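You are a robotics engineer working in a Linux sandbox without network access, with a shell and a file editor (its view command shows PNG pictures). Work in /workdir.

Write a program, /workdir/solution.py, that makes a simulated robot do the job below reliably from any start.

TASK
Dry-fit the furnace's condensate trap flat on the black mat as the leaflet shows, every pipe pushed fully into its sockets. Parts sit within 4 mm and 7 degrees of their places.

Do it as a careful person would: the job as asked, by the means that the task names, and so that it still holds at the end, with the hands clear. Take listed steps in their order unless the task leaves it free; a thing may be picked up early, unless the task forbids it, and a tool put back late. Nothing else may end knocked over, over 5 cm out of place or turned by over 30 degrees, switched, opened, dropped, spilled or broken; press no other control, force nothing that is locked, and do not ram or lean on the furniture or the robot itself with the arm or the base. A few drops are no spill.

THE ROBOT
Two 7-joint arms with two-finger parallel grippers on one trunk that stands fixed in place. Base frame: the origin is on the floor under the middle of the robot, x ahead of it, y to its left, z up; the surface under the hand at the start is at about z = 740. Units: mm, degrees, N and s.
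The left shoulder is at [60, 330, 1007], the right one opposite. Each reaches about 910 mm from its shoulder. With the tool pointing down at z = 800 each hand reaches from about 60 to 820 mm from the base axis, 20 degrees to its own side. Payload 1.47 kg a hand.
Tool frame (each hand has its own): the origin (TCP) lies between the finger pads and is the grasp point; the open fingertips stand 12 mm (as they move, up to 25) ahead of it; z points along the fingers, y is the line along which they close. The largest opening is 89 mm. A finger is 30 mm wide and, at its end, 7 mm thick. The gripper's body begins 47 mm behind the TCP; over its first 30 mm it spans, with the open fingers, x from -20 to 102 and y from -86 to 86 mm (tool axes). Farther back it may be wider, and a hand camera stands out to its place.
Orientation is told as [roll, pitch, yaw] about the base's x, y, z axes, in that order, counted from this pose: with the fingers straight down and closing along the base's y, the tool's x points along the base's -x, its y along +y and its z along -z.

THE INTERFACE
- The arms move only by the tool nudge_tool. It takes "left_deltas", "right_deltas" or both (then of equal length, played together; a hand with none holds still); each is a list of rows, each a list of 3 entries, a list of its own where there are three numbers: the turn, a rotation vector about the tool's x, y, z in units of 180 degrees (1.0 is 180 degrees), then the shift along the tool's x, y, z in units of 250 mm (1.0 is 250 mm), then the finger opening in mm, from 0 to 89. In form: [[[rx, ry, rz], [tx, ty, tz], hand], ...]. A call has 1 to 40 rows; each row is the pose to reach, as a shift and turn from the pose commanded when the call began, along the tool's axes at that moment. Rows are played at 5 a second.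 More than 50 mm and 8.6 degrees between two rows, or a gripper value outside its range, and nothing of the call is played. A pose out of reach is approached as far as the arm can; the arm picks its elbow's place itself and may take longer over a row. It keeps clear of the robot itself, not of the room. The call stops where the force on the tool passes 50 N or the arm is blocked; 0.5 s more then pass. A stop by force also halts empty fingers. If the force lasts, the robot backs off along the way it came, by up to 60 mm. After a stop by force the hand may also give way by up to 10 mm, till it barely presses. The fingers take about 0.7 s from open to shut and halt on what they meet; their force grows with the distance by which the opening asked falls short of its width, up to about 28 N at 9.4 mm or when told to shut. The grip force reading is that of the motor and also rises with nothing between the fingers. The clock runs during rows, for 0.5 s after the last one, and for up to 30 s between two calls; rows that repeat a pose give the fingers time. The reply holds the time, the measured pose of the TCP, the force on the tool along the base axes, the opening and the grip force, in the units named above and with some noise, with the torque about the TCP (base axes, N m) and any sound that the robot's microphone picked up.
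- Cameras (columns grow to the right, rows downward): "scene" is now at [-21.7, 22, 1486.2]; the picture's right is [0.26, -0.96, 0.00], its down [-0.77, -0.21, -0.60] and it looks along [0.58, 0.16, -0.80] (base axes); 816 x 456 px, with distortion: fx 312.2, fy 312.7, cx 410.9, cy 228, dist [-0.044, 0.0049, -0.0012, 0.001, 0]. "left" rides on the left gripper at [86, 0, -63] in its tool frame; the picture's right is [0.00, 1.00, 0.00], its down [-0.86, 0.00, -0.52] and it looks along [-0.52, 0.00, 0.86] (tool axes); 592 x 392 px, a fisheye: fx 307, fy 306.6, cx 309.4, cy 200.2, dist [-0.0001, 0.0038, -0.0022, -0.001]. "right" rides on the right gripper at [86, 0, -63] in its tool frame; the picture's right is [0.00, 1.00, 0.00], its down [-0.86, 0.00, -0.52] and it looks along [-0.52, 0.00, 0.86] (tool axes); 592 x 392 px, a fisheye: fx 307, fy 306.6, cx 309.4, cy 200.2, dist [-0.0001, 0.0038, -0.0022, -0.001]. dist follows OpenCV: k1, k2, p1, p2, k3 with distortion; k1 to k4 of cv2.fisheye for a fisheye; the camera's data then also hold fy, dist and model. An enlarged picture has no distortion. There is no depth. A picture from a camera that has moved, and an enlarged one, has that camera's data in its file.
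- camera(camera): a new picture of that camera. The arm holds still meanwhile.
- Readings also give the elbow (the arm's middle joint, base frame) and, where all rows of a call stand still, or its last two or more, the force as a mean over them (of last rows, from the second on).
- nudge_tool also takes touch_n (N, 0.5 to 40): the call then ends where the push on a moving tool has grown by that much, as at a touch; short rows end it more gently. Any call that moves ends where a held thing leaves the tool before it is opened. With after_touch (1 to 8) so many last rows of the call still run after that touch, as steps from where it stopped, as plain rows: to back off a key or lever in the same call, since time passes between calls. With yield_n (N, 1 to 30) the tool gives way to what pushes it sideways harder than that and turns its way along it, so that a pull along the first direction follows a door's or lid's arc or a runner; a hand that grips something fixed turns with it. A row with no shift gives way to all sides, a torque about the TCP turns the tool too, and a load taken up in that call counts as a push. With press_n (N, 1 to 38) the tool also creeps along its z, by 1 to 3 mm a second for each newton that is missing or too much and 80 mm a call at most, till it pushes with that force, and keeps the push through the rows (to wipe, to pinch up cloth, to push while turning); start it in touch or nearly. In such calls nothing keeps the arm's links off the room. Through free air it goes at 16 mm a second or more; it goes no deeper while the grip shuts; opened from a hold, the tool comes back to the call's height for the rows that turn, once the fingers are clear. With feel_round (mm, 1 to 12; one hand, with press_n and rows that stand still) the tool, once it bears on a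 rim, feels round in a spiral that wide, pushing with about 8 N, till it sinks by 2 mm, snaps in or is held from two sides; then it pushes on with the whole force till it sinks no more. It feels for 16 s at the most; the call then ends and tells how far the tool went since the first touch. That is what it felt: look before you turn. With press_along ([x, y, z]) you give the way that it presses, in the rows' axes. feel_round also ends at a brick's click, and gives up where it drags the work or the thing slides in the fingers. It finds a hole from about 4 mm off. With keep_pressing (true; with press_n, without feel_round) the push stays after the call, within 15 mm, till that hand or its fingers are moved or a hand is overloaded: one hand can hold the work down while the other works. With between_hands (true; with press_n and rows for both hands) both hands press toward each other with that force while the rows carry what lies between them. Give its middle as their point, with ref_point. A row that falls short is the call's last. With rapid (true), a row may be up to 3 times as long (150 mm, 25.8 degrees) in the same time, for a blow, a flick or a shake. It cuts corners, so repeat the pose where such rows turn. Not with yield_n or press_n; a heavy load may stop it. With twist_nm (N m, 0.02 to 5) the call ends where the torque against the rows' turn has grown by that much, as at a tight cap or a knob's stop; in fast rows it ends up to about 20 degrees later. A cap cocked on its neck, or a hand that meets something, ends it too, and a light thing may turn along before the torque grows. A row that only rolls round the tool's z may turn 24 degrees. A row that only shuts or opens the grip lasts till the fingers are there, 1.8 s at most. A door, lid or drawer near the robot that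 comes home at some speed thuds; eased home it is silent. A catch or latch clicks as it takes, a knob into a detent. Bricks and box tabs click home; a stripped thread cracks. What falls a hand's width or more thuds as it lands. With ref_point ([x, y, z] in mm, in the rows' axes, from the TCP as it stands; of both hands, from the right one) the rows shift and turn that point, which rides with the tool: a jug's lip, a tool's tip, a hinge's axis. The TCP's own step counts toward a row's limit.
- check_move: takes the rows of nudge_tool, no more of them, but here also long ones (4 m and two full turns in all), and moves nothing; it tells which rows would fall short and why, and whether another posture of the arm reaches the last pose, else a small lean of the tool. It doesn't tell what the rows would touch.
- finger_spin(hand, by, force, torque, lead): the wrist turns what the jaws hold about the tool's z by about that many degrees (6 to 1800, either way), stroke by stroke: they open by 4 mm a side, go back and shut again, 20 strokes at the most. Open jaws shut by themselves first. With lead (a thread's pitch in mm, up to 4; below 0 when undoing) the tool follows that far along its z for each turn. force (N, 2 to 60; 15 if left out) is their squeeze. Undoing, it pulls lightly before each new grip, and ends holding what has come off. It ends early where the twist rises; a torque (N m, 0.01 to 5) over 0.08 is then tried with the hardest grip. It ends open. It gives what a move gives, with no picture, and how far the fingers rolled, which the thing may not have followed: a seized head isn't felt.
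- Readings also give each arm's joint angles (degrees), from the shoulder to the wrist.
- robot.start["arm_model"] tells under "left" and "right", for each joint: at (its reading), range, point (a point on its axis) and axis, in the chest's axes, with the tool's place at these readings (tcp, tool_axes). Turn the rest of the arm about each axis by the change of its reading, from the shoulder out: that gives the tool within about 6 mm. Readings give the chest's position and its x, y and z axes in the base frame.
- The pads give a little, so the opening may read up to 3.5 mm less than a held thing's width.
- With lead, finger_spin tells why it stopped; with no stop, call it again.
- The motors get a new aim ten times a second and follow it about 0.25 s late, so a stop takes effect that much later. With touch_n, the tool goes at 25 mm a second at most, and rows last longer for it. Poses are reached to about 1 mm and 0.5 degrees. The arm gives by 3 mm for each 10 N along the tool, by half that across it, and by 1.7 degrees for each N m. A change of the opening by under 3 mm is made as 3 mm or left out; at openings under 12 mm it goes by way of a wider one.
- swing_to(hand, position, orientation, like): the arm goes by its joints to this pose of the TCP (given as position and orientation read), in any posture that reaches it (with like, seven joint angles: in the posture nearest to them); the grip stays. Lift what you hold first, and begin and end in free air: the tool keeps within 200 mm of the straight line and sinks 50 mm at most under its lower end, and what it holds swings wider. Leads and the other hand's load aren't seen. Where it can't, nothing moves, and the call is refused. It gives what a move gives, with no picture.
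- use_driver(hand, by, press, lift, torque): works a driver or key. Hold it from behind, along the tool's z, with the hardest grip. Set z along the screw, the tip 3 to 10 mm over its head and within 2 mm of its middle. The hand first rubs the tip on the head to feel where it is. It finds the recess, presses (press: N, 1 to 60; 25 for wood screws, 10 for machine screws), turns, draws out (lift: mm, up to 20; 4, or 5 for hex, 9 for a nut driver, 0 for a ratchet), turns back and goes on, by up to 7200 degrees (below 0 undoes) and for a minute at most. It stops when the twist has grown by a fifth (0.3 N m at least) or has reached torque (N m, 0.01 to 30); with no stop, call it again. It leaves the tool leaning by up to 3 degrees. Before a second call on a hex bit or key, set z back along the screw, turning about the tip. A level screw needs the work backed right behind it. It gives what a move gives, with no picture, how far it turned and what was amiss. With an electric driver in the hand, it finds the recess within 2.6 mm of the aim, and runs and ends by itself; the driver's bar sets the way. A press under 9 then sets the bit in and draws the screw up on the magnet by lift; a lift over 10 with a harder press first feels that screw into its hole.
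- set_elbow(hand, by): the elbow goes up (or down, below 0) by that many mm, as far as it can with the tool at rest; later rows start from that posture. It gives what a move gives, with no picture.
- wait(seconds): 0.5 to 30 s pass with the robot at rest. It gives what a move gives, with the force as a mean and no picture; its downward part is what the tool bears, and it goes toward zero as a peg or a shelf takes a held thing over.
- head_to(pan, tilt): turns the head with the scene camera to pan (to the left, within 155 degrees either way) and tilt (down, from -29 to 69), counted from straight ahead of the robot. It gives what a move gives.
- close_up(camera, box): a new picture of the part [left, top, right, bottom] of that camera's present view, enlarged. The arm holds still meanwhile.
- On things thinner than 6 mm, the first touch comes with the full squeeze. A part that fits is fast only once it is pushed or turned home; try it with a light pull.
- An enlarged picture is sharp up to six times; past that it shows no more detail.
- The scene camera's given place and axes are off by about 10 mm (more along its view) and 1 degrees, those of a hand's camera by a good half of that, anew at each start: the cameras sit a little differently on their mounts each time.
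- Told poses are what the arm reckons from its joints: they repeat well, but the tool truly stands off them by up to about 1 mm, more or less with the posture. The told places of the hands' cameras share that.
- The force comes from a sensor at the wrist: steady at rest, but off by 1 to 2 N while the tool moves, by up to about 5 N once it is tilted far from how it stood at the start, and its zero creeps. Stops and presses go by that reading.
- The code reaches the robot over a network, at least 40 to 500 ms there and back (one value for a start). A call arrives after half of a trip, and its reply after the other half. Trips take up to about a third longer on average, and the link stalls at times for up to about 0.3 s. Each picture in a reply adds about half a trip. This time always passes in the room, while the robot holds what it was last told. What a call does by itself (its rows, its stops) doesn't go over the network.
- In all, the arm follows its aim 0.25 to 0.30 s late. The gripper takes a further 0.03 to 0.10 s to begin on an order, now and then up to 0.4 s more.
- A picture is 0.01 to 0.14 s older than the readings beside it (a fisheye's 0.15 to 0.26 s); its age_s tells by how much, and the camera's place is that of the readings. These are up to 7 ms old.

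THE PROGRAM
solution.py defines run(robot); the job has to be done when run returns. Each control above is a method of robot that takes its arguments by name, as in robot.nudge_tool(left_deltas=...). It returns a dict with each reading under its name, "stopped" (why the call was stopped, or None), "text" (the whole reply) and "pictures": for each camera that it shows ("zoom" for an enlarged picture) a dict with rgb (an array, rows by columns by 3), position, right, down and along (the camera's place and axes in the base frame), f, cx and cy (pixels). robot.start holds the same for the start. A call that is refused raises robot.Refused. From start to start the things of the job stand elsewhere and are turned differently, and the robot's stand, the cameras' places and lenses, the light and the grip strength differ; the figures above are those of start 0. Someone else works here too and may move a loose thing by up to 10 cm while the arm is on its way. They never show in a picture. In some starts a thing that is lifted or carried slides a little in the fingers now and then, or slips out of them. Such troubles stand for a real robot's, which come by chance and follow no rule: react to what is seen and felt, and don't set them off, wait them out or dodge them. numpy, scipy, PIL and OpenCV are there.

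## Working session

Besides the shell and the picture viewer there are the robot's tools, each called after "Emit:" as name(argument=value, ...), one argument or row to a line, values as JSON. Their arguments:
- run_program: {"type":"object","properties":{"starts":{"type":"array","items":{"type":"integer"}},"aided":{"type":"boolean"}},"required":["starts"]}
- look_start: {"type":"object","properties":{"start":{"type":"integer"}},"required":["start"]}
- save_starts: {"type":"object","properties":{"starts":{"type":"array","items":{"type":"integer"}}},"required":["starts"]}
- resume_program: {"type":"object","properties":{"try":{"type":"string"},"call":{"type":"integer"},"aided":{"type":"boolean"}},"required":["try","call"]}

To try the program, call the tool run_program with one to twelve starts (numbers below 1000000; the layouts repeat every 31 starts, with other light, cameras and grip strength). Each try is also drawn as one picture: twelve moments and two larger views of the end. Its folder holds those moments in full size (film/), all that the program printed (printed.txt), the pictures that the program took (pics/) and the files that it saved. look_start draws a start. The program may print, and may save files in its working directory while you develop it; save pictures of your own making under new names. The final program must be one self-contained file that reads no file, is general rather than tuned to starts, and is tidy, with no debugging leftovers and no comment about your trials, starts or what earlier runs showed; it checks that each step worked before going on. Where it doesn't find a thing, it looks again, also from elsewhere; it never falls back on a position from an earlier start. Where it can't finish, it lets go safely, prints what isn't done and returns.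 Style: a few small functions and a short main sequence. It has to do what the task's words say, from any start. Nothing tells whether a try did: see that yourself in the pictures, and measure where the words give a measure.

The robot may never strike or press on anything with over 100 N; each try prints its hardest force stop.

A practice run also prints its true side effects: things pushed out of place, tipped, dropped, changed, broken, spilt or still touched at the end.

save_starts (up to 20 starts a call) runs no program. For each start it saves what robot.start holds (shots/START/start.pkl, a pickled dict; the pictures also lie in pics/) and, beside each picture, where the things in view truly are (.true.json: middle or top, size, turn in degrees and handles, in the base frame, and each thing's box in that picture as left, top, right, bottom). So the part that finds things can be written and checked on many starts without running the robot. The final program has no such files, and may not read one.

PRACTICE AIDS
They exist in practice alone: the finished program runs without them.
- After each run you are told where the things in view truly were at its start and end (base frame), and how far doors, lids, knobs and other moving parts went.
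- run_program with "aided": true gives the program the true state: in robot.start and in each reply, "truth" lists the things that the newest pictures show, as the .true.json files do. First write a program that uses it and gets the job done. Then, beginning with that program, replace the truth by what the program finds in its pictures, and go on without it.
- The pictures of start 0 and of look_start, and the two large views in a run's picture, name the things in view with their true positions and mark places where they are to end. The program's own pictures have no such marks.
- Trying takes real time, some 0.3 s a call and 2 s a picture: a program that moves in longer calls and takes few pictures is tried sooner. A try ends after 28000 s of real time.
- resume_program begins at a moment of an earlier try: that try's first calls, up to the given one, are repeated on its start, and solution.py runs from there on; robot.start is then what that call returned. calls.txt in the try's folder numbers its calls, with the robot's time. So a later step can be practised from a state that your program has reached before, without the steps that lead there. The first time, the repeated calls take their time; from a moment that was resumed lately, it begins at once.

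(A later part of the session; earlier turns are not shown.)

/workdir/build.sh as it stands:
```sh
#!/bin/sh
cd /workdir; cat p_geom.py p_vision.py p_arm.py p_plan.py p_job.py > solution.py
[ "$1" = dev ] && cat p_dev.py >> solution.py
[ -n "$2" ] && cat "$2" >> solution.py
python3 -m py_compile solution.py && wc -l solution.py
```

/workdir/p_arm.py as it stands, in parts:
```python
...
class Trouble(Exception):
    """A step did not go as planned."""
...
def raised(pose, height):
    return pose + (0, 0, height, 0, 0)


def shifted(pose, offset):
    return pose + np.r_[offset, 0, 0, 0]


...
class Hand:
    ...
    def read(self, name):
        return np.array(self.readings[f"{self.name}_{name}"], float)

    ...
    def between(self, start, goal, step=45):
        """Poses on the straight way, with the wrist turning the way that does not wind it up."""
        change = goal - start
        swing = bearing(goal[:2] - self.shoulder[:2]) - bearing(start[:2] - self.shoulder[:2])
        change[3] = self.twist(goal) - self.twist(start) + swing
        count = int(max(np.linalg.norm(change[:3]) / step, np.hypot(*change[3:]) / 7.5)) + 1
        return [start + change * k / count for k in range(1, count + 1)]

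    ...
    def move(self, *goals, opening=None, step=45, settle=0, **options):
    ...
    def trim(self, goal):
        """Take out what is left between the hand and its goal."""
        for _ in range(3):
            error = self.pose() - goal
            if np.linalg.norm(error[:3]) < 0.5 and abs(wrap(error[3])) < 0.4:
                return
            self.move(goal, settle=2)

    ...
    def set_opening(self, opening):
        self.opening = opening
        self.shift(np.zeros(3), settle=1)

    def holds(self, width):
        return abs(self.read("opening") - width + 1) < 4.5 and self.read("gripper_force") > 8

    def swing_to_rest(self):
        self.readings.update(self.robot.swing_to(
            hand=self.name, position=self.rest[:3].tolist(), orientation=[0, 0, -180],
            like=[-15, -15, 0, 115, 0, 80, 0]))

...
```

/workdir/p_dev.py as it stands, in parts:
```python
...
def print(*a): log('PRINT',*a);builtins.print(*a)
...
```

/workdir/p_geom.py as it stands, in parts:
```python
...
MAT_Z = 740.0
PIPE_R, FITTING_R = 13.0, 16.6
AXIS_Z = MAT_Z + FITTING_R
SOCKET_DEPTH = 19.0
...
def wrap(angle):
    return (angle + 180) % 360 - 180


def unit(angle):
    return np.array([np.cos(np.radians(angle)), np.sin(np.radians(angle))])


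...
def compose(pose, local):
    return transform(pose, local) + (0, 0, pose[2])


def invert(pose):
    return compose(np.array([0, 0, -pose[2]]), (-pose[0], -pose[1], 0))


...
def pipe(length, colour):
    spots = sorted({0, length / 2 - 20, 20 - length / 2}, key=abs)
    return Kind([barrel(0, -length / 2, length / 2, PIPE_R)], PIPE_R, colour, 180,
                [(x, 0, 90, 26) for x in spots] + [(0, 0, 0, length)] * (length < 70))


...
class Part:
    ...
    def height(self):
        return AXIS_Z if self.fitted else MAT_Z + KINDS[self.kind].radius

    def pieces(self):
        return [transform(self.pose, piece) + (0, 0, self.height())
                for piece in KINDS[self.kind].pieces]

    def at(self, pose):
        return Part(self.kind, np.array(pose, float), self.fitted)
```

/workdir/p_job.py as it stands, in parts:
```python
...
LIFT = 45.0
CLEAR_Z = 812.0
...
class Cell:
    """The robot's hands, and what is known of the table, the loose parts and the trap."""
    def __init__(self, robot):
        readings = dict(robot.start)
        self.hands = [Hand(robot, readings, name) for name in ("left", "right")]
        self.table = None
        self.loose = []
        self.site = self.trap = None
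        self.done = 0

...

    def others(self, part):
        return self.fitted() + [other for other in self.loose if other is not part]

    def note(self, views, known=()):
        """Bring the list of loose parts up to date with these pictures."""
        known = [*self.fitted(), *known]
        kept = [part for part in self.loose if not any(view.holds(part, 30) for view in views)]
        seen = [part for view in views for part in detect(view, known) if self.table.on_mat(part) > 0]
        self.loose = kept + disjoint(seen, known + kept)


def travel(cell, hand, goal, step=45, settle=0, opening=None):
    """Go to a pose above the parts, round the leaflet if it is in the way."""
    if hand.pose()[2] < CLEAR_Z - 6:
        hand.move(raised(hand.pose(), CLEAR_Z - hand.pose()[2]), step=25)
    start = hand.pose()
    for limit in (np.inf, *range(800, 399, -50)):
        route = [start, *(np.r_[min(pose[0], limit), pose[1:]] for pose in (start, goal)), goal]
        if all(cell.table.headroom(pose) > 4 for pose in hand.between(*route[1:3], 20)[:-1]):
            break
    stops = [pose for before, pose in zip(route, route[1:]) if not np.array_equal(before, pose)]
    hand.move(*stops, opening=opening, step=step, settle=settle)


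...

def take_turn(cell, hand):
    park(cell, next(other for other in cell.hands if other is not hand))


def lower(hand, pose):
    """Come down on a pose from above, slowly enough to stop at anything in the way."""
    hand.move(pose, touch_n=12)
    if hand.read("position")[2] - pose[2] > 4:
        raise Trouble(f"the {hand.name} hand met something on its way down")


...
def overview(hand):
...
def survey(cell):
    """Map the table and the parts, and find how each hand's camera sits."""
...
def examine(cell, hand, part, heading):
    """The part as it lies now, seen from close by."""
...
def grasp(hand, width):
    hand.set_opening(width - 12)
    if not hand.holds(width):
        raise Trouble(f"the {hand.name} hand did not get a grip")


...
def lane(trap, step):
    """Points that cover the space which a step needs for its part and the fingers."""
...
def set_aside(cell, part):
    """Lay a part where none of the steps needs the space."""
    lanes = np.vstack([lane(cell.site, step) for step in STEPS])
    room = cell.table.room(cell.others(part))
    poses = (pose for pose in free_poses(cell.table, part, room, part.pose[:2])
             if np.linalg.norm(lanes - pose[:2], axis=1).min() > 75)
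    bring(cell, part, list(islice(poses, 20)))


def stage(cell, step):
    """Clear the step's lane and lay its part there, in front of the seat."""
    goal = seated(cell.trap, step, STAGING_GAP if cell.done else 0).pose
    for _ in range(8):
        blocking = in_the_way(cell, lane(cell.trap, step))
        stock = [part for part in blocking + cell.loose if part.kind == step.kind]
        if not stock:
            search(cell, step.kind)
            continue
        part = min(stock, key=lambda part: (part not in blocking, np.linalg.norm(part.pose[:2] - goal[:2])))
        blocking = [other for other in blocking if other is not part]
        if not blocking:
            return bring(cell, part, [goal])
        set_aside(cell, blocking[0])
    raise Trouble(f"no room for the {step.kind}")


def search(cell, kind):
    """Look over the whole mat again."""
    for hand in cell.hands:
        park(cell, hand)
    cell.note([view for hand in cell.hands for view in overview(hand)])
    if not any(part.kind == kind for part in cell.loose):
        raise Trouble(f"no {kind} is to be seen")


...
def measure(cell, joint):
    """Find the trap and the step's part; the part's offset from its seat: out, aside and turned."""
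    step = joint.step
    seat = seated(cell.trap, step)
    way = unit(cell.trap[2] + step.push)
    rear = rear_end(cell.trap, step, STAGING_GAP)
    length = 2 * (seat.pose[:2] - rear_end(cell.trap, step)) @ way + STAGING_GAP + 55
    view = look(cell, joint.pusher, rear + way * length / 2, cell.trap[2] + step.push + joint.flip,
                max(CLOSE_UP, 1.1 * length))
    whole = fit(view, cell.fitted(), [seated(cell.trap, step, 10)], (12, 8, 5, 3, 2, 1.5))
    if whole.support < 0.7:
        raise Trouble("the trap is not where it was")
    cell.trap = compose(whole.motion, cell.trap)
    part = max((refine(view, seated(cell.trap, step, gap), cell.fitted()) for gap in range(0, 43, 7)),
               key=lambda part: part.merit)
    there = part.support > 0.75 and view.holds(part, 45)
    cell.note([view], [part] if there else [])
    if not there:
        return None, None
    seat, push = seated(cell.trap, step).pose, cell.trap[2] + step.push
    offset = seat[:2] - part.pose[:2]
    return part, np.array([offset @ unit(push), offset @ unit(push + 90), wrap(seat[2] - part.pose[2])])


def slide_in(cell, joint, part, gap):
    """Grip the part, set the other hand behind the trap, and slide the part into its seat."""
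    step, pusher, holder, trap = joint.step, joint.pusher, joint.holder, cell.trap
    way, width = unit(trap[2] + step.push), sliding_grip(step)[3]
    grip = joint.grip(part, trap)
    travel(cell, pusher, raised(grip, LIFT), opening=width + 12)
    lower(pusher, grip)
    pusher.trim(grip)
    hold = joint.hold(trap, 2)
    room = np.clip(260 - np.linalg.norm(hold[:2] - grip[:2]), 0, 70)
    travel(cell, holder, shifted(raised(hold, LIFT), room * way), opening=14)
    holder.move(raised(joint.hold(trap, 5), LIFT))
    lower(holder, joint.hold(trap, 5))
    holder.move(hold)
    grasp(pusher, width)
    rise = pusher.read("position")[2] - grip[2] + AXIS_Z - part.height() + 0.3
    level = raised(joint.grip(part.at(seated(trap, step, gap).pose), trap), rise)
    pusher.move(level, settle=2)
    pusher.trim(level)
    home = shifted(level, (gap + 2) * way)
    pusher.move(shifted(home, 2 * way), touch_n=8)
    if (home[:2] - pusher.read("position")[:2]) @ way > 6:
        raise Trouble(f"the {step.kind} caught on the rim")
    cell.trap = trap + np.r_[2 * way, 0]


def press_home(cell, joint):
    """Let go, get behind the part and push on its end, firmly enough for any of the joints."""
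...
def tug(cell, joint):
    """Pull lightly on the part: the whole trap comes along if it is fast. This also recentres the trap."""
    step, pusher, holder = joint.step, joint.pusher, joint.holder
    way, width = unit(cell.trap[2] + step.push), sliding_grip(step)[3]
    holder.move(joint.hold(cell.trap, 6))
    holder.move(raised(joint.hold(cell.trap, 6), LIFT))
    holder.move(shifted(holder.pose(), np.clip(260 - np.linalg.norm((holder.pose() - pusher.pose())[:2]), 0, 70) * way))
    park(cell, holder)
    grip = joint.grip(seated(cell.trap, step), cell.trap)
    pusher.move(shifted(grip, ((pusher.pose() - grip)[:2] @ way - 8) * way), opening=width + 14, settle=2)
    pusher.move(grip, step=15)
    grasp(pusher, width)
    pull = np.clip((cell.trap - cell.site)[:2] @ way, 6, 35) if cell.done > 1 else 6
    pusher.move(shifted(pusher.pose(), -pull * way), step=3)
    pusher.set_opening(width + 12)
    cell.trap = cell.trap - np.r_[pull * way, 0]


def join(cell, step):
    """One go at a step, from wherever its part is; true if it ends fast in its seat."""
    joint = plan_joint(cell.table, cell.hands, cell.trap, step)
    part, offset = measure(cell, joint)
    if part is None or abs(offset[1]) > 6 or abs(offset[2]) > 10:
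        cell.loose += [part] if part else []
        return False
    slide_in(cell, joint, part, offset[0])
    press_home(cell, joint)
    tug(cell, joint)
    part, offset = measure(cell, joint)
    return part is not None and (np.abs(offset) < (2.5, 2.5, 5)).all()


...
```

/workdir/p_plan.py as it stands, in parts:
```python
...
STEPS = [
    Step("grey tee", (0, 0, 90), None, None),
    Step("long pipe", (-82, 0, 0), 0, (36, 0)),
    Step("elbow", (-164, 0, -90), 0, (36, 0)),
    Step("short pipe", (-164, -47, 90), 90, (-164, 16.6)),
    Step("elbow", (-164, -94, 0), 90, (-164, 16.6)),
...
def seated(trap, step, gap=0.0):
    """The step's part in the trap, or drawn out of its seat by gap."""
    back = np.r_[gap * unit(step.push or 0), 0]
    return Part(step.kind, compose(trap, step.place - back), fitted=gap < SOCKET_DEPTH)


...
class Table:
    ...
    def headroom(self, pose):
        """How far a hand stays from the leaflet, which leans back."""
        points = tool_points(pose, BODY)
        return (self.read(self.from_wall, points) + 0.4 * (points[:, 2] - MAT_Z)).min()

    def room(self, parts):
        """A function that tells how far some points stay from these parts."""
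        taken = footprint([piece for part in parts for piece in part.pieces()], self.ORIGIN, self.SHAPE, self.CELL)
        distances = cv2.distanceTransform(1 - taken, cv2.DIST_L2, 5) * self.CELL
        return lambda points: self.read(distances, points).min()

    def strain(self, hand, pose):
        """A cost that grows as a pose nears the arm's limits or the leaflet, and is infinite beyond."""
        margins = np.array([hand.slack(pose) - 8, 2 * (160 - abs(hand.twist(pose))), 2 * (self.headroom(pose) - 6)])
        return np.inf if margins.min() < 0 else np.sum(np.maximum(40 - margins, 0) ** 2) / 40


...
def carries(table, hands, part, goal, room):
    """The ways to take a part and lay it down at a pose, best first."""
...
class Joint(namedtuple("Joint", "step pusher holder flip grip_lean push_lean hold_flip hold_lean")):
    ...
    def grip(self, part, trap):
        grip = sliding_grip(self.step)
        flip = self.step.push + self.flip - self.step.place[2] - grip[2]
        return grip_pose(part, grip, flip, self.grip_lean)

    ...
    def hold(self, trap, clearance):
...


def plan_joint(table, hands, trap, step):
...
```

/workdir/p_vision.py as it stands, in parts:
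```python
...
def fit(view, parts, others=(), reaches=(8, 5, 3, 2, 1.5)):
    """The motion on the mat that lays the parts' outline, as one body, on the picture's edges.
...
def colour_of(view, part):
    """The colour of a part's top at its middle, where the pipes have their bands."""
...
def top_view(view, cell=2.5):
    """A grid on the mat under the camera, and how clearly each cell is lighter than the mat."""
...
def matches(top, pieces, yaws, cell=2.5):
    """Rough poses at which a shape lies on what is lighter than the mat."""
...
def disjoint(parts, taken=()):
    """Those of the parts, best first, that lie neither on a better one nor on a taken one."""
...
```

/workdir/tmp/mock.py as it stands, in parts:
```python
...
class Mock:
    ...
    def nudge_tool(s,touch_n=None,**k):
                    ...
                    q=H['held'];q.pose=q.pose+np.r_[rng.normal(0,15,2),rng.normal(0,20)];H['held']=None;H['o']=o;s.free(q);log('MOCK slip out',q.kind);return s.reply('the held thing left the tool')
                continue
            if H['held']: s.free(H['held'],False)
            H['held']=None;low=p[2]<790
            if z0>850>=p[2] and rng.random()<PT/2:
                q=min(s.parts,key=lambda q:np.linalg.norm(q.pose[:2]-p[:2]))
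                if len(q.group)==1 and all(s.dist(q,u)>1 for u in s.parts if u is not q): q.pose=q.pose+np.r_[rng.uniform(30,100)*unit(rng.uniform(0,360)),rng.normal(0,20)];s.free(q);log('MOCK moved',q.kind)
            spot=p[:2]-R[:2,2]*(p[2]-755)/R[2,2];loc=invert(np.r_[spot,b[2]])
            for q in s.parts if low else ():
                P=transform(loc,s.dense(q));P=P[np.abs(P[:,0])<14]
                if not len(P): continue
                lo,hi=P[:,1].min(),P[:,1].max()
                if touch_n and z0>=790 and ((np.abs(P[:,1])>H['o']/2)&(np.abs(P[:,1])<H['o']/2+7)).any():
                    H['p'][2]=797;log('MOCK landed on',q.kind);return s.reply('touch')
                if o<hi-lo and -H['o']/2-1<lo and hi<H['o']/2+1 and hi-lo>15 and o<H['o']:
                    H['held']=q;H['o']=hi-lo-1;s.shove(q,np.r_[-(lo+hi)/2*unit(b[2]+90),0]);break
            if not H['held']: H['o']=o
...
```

```bash
cd /workdir; grep "hands close" tmp/mock/1/log.txt | cut -c1-100 | awk 'NR%8==1'; python3 - <<'E'
s=open('p_job.py').read()
def rep(a,b):
    global s
    assert a in s,a
    s=s.replace(a,b,1)
rep('''        kept = [part for part in self.loose if not any(view.holds(part, 30) for view in views)]
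''','''        kept = disjoint([part for part in self.loose if not any(view.holds(part, 30) for view in views)], known)
''')
rep('''    def others(self, part):''','''    def partner(self, hand):
        return self.hands[hand is self.hands[0]]

    def others(self, part):''')
a=s.index('def travel(');b=s.index('def lower(')
s=s[:a]+'''def rise(hand):
    if hand.pose()[2] < CLEAR_Z - 6:
        hand.move(raised(hand.pose(), CLEAR_Z - hand.pose()[2]), step=25)


def travel(cell, hand, goal, **options):
    """Go to a pose above the parts, round the leaflet if it is in the way."""
    rise(hand)
    start = hand.pose()
    for limit in (np.inf, *range(800, 399, -50)):
        route = [start, *(np.r_[min(pose[0], limit), pose[1:]] for pose in (start, goal)), goal]
        if all(cell.table.headroom(pose) > 4 for pose in hand.between(*route[1:3], 20)[:-1]):
            break
    stops = [pose for before, pose in zip(route, route[1:]) if not np.array_equal(before, pose)]
    hand.move(*stops or [goal], **options)


def beside(cell, hand, pose):
    """A pose to this hand's side of another, where it can turn without touching the other hand."""
    poses = [pose + (back, 120 * hand.side, 30, 0, 0) for back in (0, -40)]
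    return min(poses, key=lambda pose: cell.table.strain(hand, pose))


def park(cell, hand):
    if np.linalg.norm(hand.read("position") - hand.rest[:3]) > 20:
        rise(hand)
        if np.linalg.norm(hand.read("position") - cell.partner(hand).read("position")) < 340:
            hand.move(beside(cell, hand, hand.pose()))
        travel(cell, hand, hand.rest)


'''+s[b:]
s=s.replace("take_turn(cell, hand)","park(cell, cell.partner(hand))")
rep('''    room = np.clip(260 - np.linalg.norm(hold[:2] - grip[:2]), 0, 70)
    travel(cell, holder, shifted(raised(hold, LIFT), room * way), opening=14)
''','''    travel(cell, holder, beside(cell, holder, raised(hold, LIFT)), opening=14)
''')
rep('''    holder.move(raised(joint.hold(cell.trap, 6), LIFT))
    holder.move(shifted(holder.pose(), np.clip(260 - np.linalg.norm((holder.pose() - pusher.pose())[:2]), 0, 70) * way))
''','')
rep('''    rise = pusher.read("position")[2] - grip[2] + AXIS_Z - part.height() + 0.3
    level = raised(joint.grip(part.at(seated(trap, step, gap).pose), trap), rise)
''','''    gap = gap if gap < SOCKET_DEPTH - 3 else max(gap, SOCKET_DEPTH + 6)
    level = joint.grip(part.at(seated(trap, step, gap).pose), trap)
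    level[2] = pusher.read("position")[2] + AXIS_Z - part.height() + 0.3
''')
rep('''    cell.note([view for hand in cell.hands for view in overview(hand)])
    if not any(part.kind == kind for part in cell.loose):
        raise Trouble(f"no {kind} is to be seen")
''','''    views = [view for hand in cell.hands for view in overview(hand)]
    if cell.done:
        find_trap(cell, views)
    cell.note(views)


def find_trap(cell, views):
    """Find the joined parts anywhere in these pictures."""
    def parts(pose):
        return [seated(pose, step) for step in STEPS[:cell.done]]

    shape = [piece for part in parts(np.zeros(3)) for piece in part.pieces()]
    best = 0
    for view in views:
        for pose in matches(top_view(view), shape, np.arange(0, 360, 6 if cell.done > 1 else 15)):
            result = fit(view, parts(pose))
            pose = compose(result.motion, pose)
            merit = result.length * (3 * result.support - 2)
            if merit > best and view.holds(parts(pose)[0], 40) and colour_of(view, parts(pose)[0]) == "grey":
                best, cell.trap = merit, np.r_[pose[:2], wrap(pose[2])]
    if not best:
        raise Trouble("the trap is not to be seen")
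''')
rep('def search(cell, kind):','def search(cell):')
rep('''            search(cell, step.kind)
            continue
''','''            search(cell)
            raise Trouble(f"the {step.kind} was out of sight")
''')
rep('''        raise Trouble("the trap is not where it was")
''','''        search(cell)
        raise Trouble("the trap was not where it had been")
''')
a=s.index('def join(')
s=s[:a]+'''def home(cell):
    """Where the trap should lie for the next step: the first elbow needs room at the near edge."""
    return np.array([max(cell.table.near_edge + (232 if cell.done < 3 else 200), 520), 45, 0])


def drag_home(cell):
    """Slide a trap that has strayed back to its place, by the long pipe."""
    handle, goal = seated(cell.trap, STEPS[1]), seated(home(cell), STEPS[1]).pose
    ways = [way for way in carries(cell.table, cell.hands, handle, goal, cell.table.room(cell.loose))
            if abs(wrap(way.place[3] - way.pick[3] - goal[2] + handle.pose[2])) < 1]
    if not ways:
        raise Trouble("no way to take hold of the trap")
    hand, pick, place = ways[0].hand, ways[0].pick, ways[0].place
    park(cell, cell.partner(hand))
    travel(cell, hand, raised(pick, LIFT), opening=40)
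    lower(hand, pick)
    grasp(hand, 2 * PIPE_R)
    hand.move(raised(place, 0.5), step=5)
    hand.set_opening(40)
    cell.trap = home(cell)


def strayed(cell):
    return (np.abs(cell.trap - home(cell)) > (36, 40, 9)).any()


def lay_first(cell):
    """Lay the grey tee where the trap is to be built; true if it lies there."""
    cell.done, cell.trap = 0, home(cell)
    tee = stage(cell, STEPS[0])
    tee = examine(cell, cell.hands[0], tee, 90)
    cell.trap = compose(tee.pose, invert(np.array(STEPS[0].place, float)))
    cell.trap[2] = wrap(cell.trap[2])
    return not strayed(cell)


def join(cell, step, resumed):
    """Work at a step, from wherever its part is; true once that is fast in its seat."""
    if strayed(cell):
        drag_home(cell)
    joint = plan_joint(cell.table, cell.hands, cell.trap, step)
    part, offset = measure(cell, joint) if resumed else (None, None)
    if part is None:
        stage(cell, step)
        part, offset = measure(cell, joint)
    if part is None:
        return False
    slide_in(cell, joint, part, offset[0])
    press_home(cell, joint)
    tug(cell, joint)
    part, offset = measure(cell, joint)
    return part is not None and (np.abs(offset) < (2.5, 2.5, 5)).all()


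def let_go(cell):
    """Set down whatever is held, open both hands and take them away."""
    for hand in cell.hands:
        if hand.read("gripper_force") > 8 and hand.read("opening") > 20:
            hand.move(np.r_[hand.pose()[:2], MAT_Z + 27, hand.pose()[3:]], touch_n=6)
            hand.set_opening(min(hand.read("opening") + 12, 89))
    for hand in cell.hands:
        park(cell, hand)


def build(cell):
    """Do the leaflet's steps in order, trying each again until it has worked."""
    failures = 0
    while cell.done < len(STEPS):
        try:
            first = cell.done == 0 or cell.done == 1 and strayed(cell)
            worked = lay_first(cell) if first else join(cell, STEPS[cell.done], failures > 0)
            trouble = f"the {STEPS[cell.done].kind} did not stay in its place"
        except Trouble as error:
            worked, trouble = False, error
            let_go(cell)
        if worked:
            cell.done, failures = cell.done + 1, 0
        else:
            failures += 1
            if failures > 2:
                raise Trouble(trouble)


def run(robot):
    cell = Cell(robot)
    try:
        for hand in cell.hands:
            hand.swing_to_rest()
        survey(cell)
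        build(cell)
    except Trouble as trouble:
        print(f"Not done: {len(STEPS) - cell.done} parts are not fitted; {trouble}.")
    let_go(cell)
'''
rep('''    there = part.support > 0.75 and view.holds(part, 45)
    cell.note([view], [part] if there else [])
    if not there:
        return None, None
    seat, push = seated(cell.trap, step).pose, cell.trap[2] + step.push
    offset = seat[:2] - part.pose[:2]
    return part, np.array([offset @ unit(push), offset @ unit(push + 90), wrap(seat[2] - part.pose[2])])
''','''    seat, push = seated(cell.trap, step).pose, cell.trap[2] + step.push
    apart = seat[:2] - part.pose[:2]
    offset = np.array([apart @ unit(push), apart @ unit(push + 90), wrap(seat[2] - part.pose[2])])
    there = part.support > 0.75 and (np.abs(offset) < (48, 8, 12)).all()
    cell.note([view], [part] if there else [])
    return (part, offset) if there else (None, None)
''')
rep("pull = np.clip((cell.trap - cell.site)[:2] @ way, 6, 35) if cell.done > 1 else 6","pull = np.clip((cell.trap - home(cell, cell.done + 1))[:2] @ way, 6, 35)")
rep('def home(cell):','def home(cell, done):');rep('(232 if cell.done < 3','(232 if done < 3')
s=s.replace('home(cell)','home(cell, cell.done)').replace('drag_home(cell, cell.done)','drag_home(cell)')
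rep("cell.done, cell.trap = 0, home(cell, cell.done)","cell.done, cell.trap = 0, home(cell, 0)")
rep("lanes = np.vstack([lane(cell.site, step) for step in STEPS])","lanes = np.vstack([lane(home(cell, done), step) for done, step in enumerate(STEPS)])")
rep("self.site = self.trap = None","self.trap = None")
open('p_job.py','w').write(s)
m=open('tmp/mock.py').read()
m=m.replace("for q in s.parts if low else ():","for q in sorted(s.parts,key=lambda q:np.linalg.norm(q.pose[:2]-spot)) if low else ():")
open('tmp/mock.py','w').write(m)
E
./build.sh dev; cd tmp;export OMP_NUM_THREADS=1; python3 mock.py 2 2>&1 | tail -8 & python3 mock.py 3 2>&1 | tail -8; wait; grep -h -E "MOCK|TROUBLE" mock/[23]/log.txt | cut -c1-120 | awk '!s[$3 $4 $5]++'
```

```text
[190 t369] MOCK hands close right [393.1 -38.5 767.5 -89.9  -0. ]
[352 t654] MOCK hands close right [ 526.2 -141.4  767.5  270.    -0. ]
[435 t802] MOCK hands close left [570.2 114.3 767.5  90.1  -0. ]
1207 solution.py
MOCK 2 OK 14 t1172 edge 319 [704.5 193.1 -16.3] {'leaflet hit': 4, 'hands close': 24, 'TROUBLE': 1, ' carry': 16}
MOCK 3 OK 14 t1199 edge 293 [669.8 188.5   3.3] {'hands close': 24, 'TROUBLE': 1, ' carry': 17}
[64 t134] TROUBLE in examine the grey tee is not where it was
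[175 t355] MOCK hands close right [355.7 -38.4 767.5 270.   -0. ]
[555 t1068] MOCK leaflet hit right [645.3  49.8 767.3 180.1  -0. ]
```

```bash
cd /workdir; sed -n 1,12p tmp/mock/3/log.txt | cut -c1-170; grep -n "def slide_in" -A28 p_job.py
```

```text
[37 t85] survey edge 295.0 14 parts [array([-6.6,  0.2, -5.7,  0.3, -0.8, -0.4]), array([  2.9,   4.7, -12.8,  -0.2,   0.1,  -0.2])]
[37 t85] STEP 0 grey tee
[40 t92]  examine l adapter [454.4  31.3 133.6] s1.00 err[ 0.  -0.  -0.1] z0 tilt0
[40 t92]  carry l adapter w 33 [454.4  31.3 767.  313.6   0. ] -> [475.  290.  767.  313.4   0. ]
[51 t112]  examine r grey tee [ 505.9 -406.7  352.5] s1.00 err[0.  0.1 0. ] z0 tilt0
[51 t112]  carry r grey tee w 52.6 [ 515.6 -408.   764.7  262.5    0. ] -> [527.   54.7 764.7   0.    0. ]
[62 t134]  examine l grey tee [527.  45.  90.] s1.00 err[-0.   0.  -0.1] z0 tilt0
[62 t134]  joint r (180, 8, 0, 180, 0)
[62 t134] STEP 1 long pipe
[67 t145] TROUBLE in examine the grey tee is not where it was
[68 t148]  joint r (180, 8, 0, 180, 0)
[70 t155]  measure trap [527.  45.  -0.] offset None None host err[-0.1  0.  -0. ] z0 tilt0
281:def slide_in(cell, joint, part, gap):
282-    """Grip the part, set the other hand behind the trap, and slide the part into its seat."""
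283-    step, pusher, holder, trap = joint.step, joint.pusher, joint.holder, cell.trap
284-    way, width = unit(trap[2] + step.push), sliding_grip(step)[3]
285-    grip = joint.grip(part, trap)
286-    travel(cell, pusher, raised(grip, LIFT), opening=width + 12)
287-    lower(pusher, grip)
288-    pusher.trim(grip)
289-    hold = joint.hold(trap, 2)
290-    travel(cell, holder, beside(cell, holder, raised(hold, LIFT)), opening=14)
291-    holder.move(raised(joint.hold(trap, 5), LIFT))
292-    lower(holder, joint.hold(trap, 5))
293-    holder.move(hold)
294-    grasp(pusher, width)
295-    gap = gap if gap < SOCKET_DEPTH - 3 else max(gap, SOCKET_DEPTH + 6)
296-    level = joint.grip(part.at(seated(trap, step, gap).pose), trap)
297-    level[2] = pusher.read("position")[2] + AXIS_Z - part.height() + 0.3
298-    pusher.move(level, settle=2)
299-    pusher.trim(level)
300-    home = shifted(level, (gap + 2) * way)
301-    pusher.move(shifted(home, 2 * way), touch_n=8)
302-    if (home[:2] - pusher.read("position")[:2]) @ way > 6:
303-        raise Trouble(f"the {step.kind} caught on the rim")
304-    cell.trap = trap + np.r_[2 * way, 0]
305-
306-
307-def press_home(cell, joint):
308-    """Let go, get behind the part and push on its end, firmly enough for any of the joints."""
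309-    step, pusher = joint.step, joint.pusher
```

```bash
cd /workdir; python3 - <<'E'
s=open('p_job.py').read()
def rep(a,b):
    global s
    assert a in s,a
    s=s.replace(a,b,1)
rep("    return not strayed(cell)\n","    if strayed(cell):\n        return False\n    cell.loose.remove(tee)\n    return True\n")
rep('''    hold = joint.hold(trap, 2)
''','''    play = np.clip((home(cell, cell.done) - trap)[:2] @ way + 6, 3, 12)
    hold = joint.hold(trap, play)
''')
rep('''    holder.move(raised(joint.hold(trap, 5), LIFT))
    lower(holder, joint.hold(trap, 5))
    holder.move(hold)
''','''    holder.move(raised(hold, LIFT), settle=2)
    lower(holder, hold)
    holder.trim(hold)
''')
rep('''    home = shifted(level, (gap + 2) * way)
    pusher.move(shifted(home, 2 * way), touch_n=8)
    if (home[:2] - pusher.read("position")[:2]) @ way > 6:
        raise Trouble(f"the {step.kind} caught on the rim")
    cell.trap = trap + np.r_[2 * way, 0]
''','''    seat = shifted(level, (gap + play) * way)
    pusher.move(shifted(seat, 2 * way), touch_n=8)
    cell.trap = trap + np.r_[play * way, 0]
    if (seat[:2] - pusher.read("position")[:2]) @ way > 6:
        raise Trouble(f"the {step.kind} caught on the rim")
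''')
open('p_job.py','w').write(s)
E
./build.sh dev
```

```text
1211 solution.py
```

Emit:
run_program(
  starts=[4,14],
  aided=true,
)

```text
start 4: the program ran to its end; ended at 411 s after 210 calls; force stops 0; side effects: none; picture: runs/012_start4/film.png
truly, at the start (base frame, mm): grey trap tee middle [737.0, -203.0, 757.0], turned 149.0 degrees; long drain pipe middle [412.0, 459.0, 753.0], turned -93.0 degrees; trap elbow middle [694.0, -33.0, 757.0], turned -100.0 degrees; short drain pipe middle [574.0, 338.0, 753.0], turned -97.0 degrees; trap elbow middle [525.0, -138.0, 757.0], turned 97.0 degrees; medium drain pipe middle [492.0, 402.0, 753.0], turned -103.0 degrees; white trap tee middle [593.0, 101.0, 757.0], turned 74.0 degrees; medium drain pipe middle [571.0, 263.0, 753.0], turned -63.0 degrees; short drain pipe middle [610.0, 394.0, 753.0], turned -108.0 degrees; hose barb middle [442.0, -297.0, 757.0], turned -108.0 degrees; short drain pipe middle [708.0, 481.0, 753.0], turned -108.0 degrees; cleanout cap middle [612.0, -159.0, 757.0], turned -89.0 degrees; short drain pipe middle [662.0, 311.0, 753.0], turned 12.0 degrees; threaded adapter middle [522.0, -209.0, 757.0], turned -118.0 degrees
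truly, at the end (base frame, mm): grey trap tee middle [571.0, 55.0, 757.0], turned 91.0 degrees; long drain pipe middle [477.0, 45.0, 755.0], turned -90.0 degrees; trap elbow middle [694.0, -33.0, 757.0], turned -100.0 degrees; short drain pipe middle [574.0, 338.0, 753.0], turned -97.0 degrees; trap elbow middle [525.0, -138.0, 757.0], turned 97.0 degrees; medium drain pipe middle [492.0, 402.0, 753.0], turned -103.0 degrees; white trap tee middle [658.0, 210.0, 757.0], turned 74.0 degrees; medium drain pipe middle [571.0, 263.0, 753.0], turned -63.0 degrees; short drain pipe middle [610.0, 394.0, 753.0], turned -108.0 degrees; hose barb middle [442.0, -297.0, 757.0], turned -108.0 degrees; short drain pipe middle [708.0, 481.0, 753.0], turned -108.0 degrees; cleanout cap middle [612.0, -159.0, 757.0], turned -89.0 degrees; short drain pipe middle [662.0, 311.0, 753.0], turned 12.0 degrees; threaded adapter middle [522.0, -209.0, 757.0], turned -118.0 degrees
Not done: 13 parts are not fitted; the long pipe did not stay in its place.

start 14: the program ran to its end; ended at 420 s after 193 calls; force stops 0; side effects: none; picture: runs/012_start14/film.png
truly, at the start (base frame, mm): grey trap tee middle [587.0, 56.0, 757.0], turned -96.0 degrees; long drain pipe middle [417.0, 380.0, 753.0], turned -93.0 degrees; trap elbow middle [478.0, 83.0, 757.0], turned 140.0 degrees; short drain pipe middle [499.0, 165.0, 753.0], turned -104.0 degrees; trap elbow middle [602.0, -146.0, 757.0], turned 103.0 degrees; medium drain pipe middle [422.0, 298.0, 753.0], turned -91.0 degrees; white trap tee middle [594.0, -28.0, 757.0], turned 114.0 degrees; medium drain pipe middle [360.0, 233.0, 753.0], turned -112.0 degrees; short drain pipe middle [558.0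, 273.0, 753.0], turned -79.0 degrees; hose barb middle [449.0, -328.0, 757.0], turned -54.0 degrees; short drain pipe middle [609.0, 411.0, 753.0], turned -89.0 degrees; cleanout cap middle [526.0, -162.0, 757.0], turned -54.0 degrees; short drain pipe middle [614.0, 173.0, 753.0], turned 7.0 degrees; threaded adapter middle [539.0, -260.0, 757.0], turned -91.0 degrees
truly, at the end (base frame, mm): grey trap tee middle [529.0, 56.0, 757.0], turned 88.0 degrees; long drain pipe middle [438.0, 48.0, 755.0], turned -90.0 degrees; trap elbow middle [665.0, 246.0, 757.0], turned 47.0 degrees; short drain pipe middle [499.0, 165.0, 753.0], turned -104.0 degrees; trap elbow middle [602.0, -146.0, 757.0], turned 103.0 degrees; medium drain pipe middle [422.0, 298.0, 753.0], turned -91.0 degrees; white trap tee middle [666.0, -212.0, 757.0], turned 114.0 degrees; medium drain pipe middle [360.0, 233.0, 753.0], turned -112.0 degrees; short drain pipe middle [558.0, 273.0, 753.0], turned -79.0 degrees; hose barb middle [449.0, -328.0, 757.0], turned -54.0 degrees; short drain pipe middle [609.0, 411.0, 753.0], turned -89.0 degrees; cleanout cap middle [526.0, -162.0, 757.0], turned -54.0 degrees; short drain pipe middle [614.0, 173.0, 753.0], turned 7.0 degrees; threaded adapter middle [539.0, -260.0, 757.0], turned -91.0 degrees
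Not done: 13 parts are not fitted; the long pipe did not stay in its place.
```

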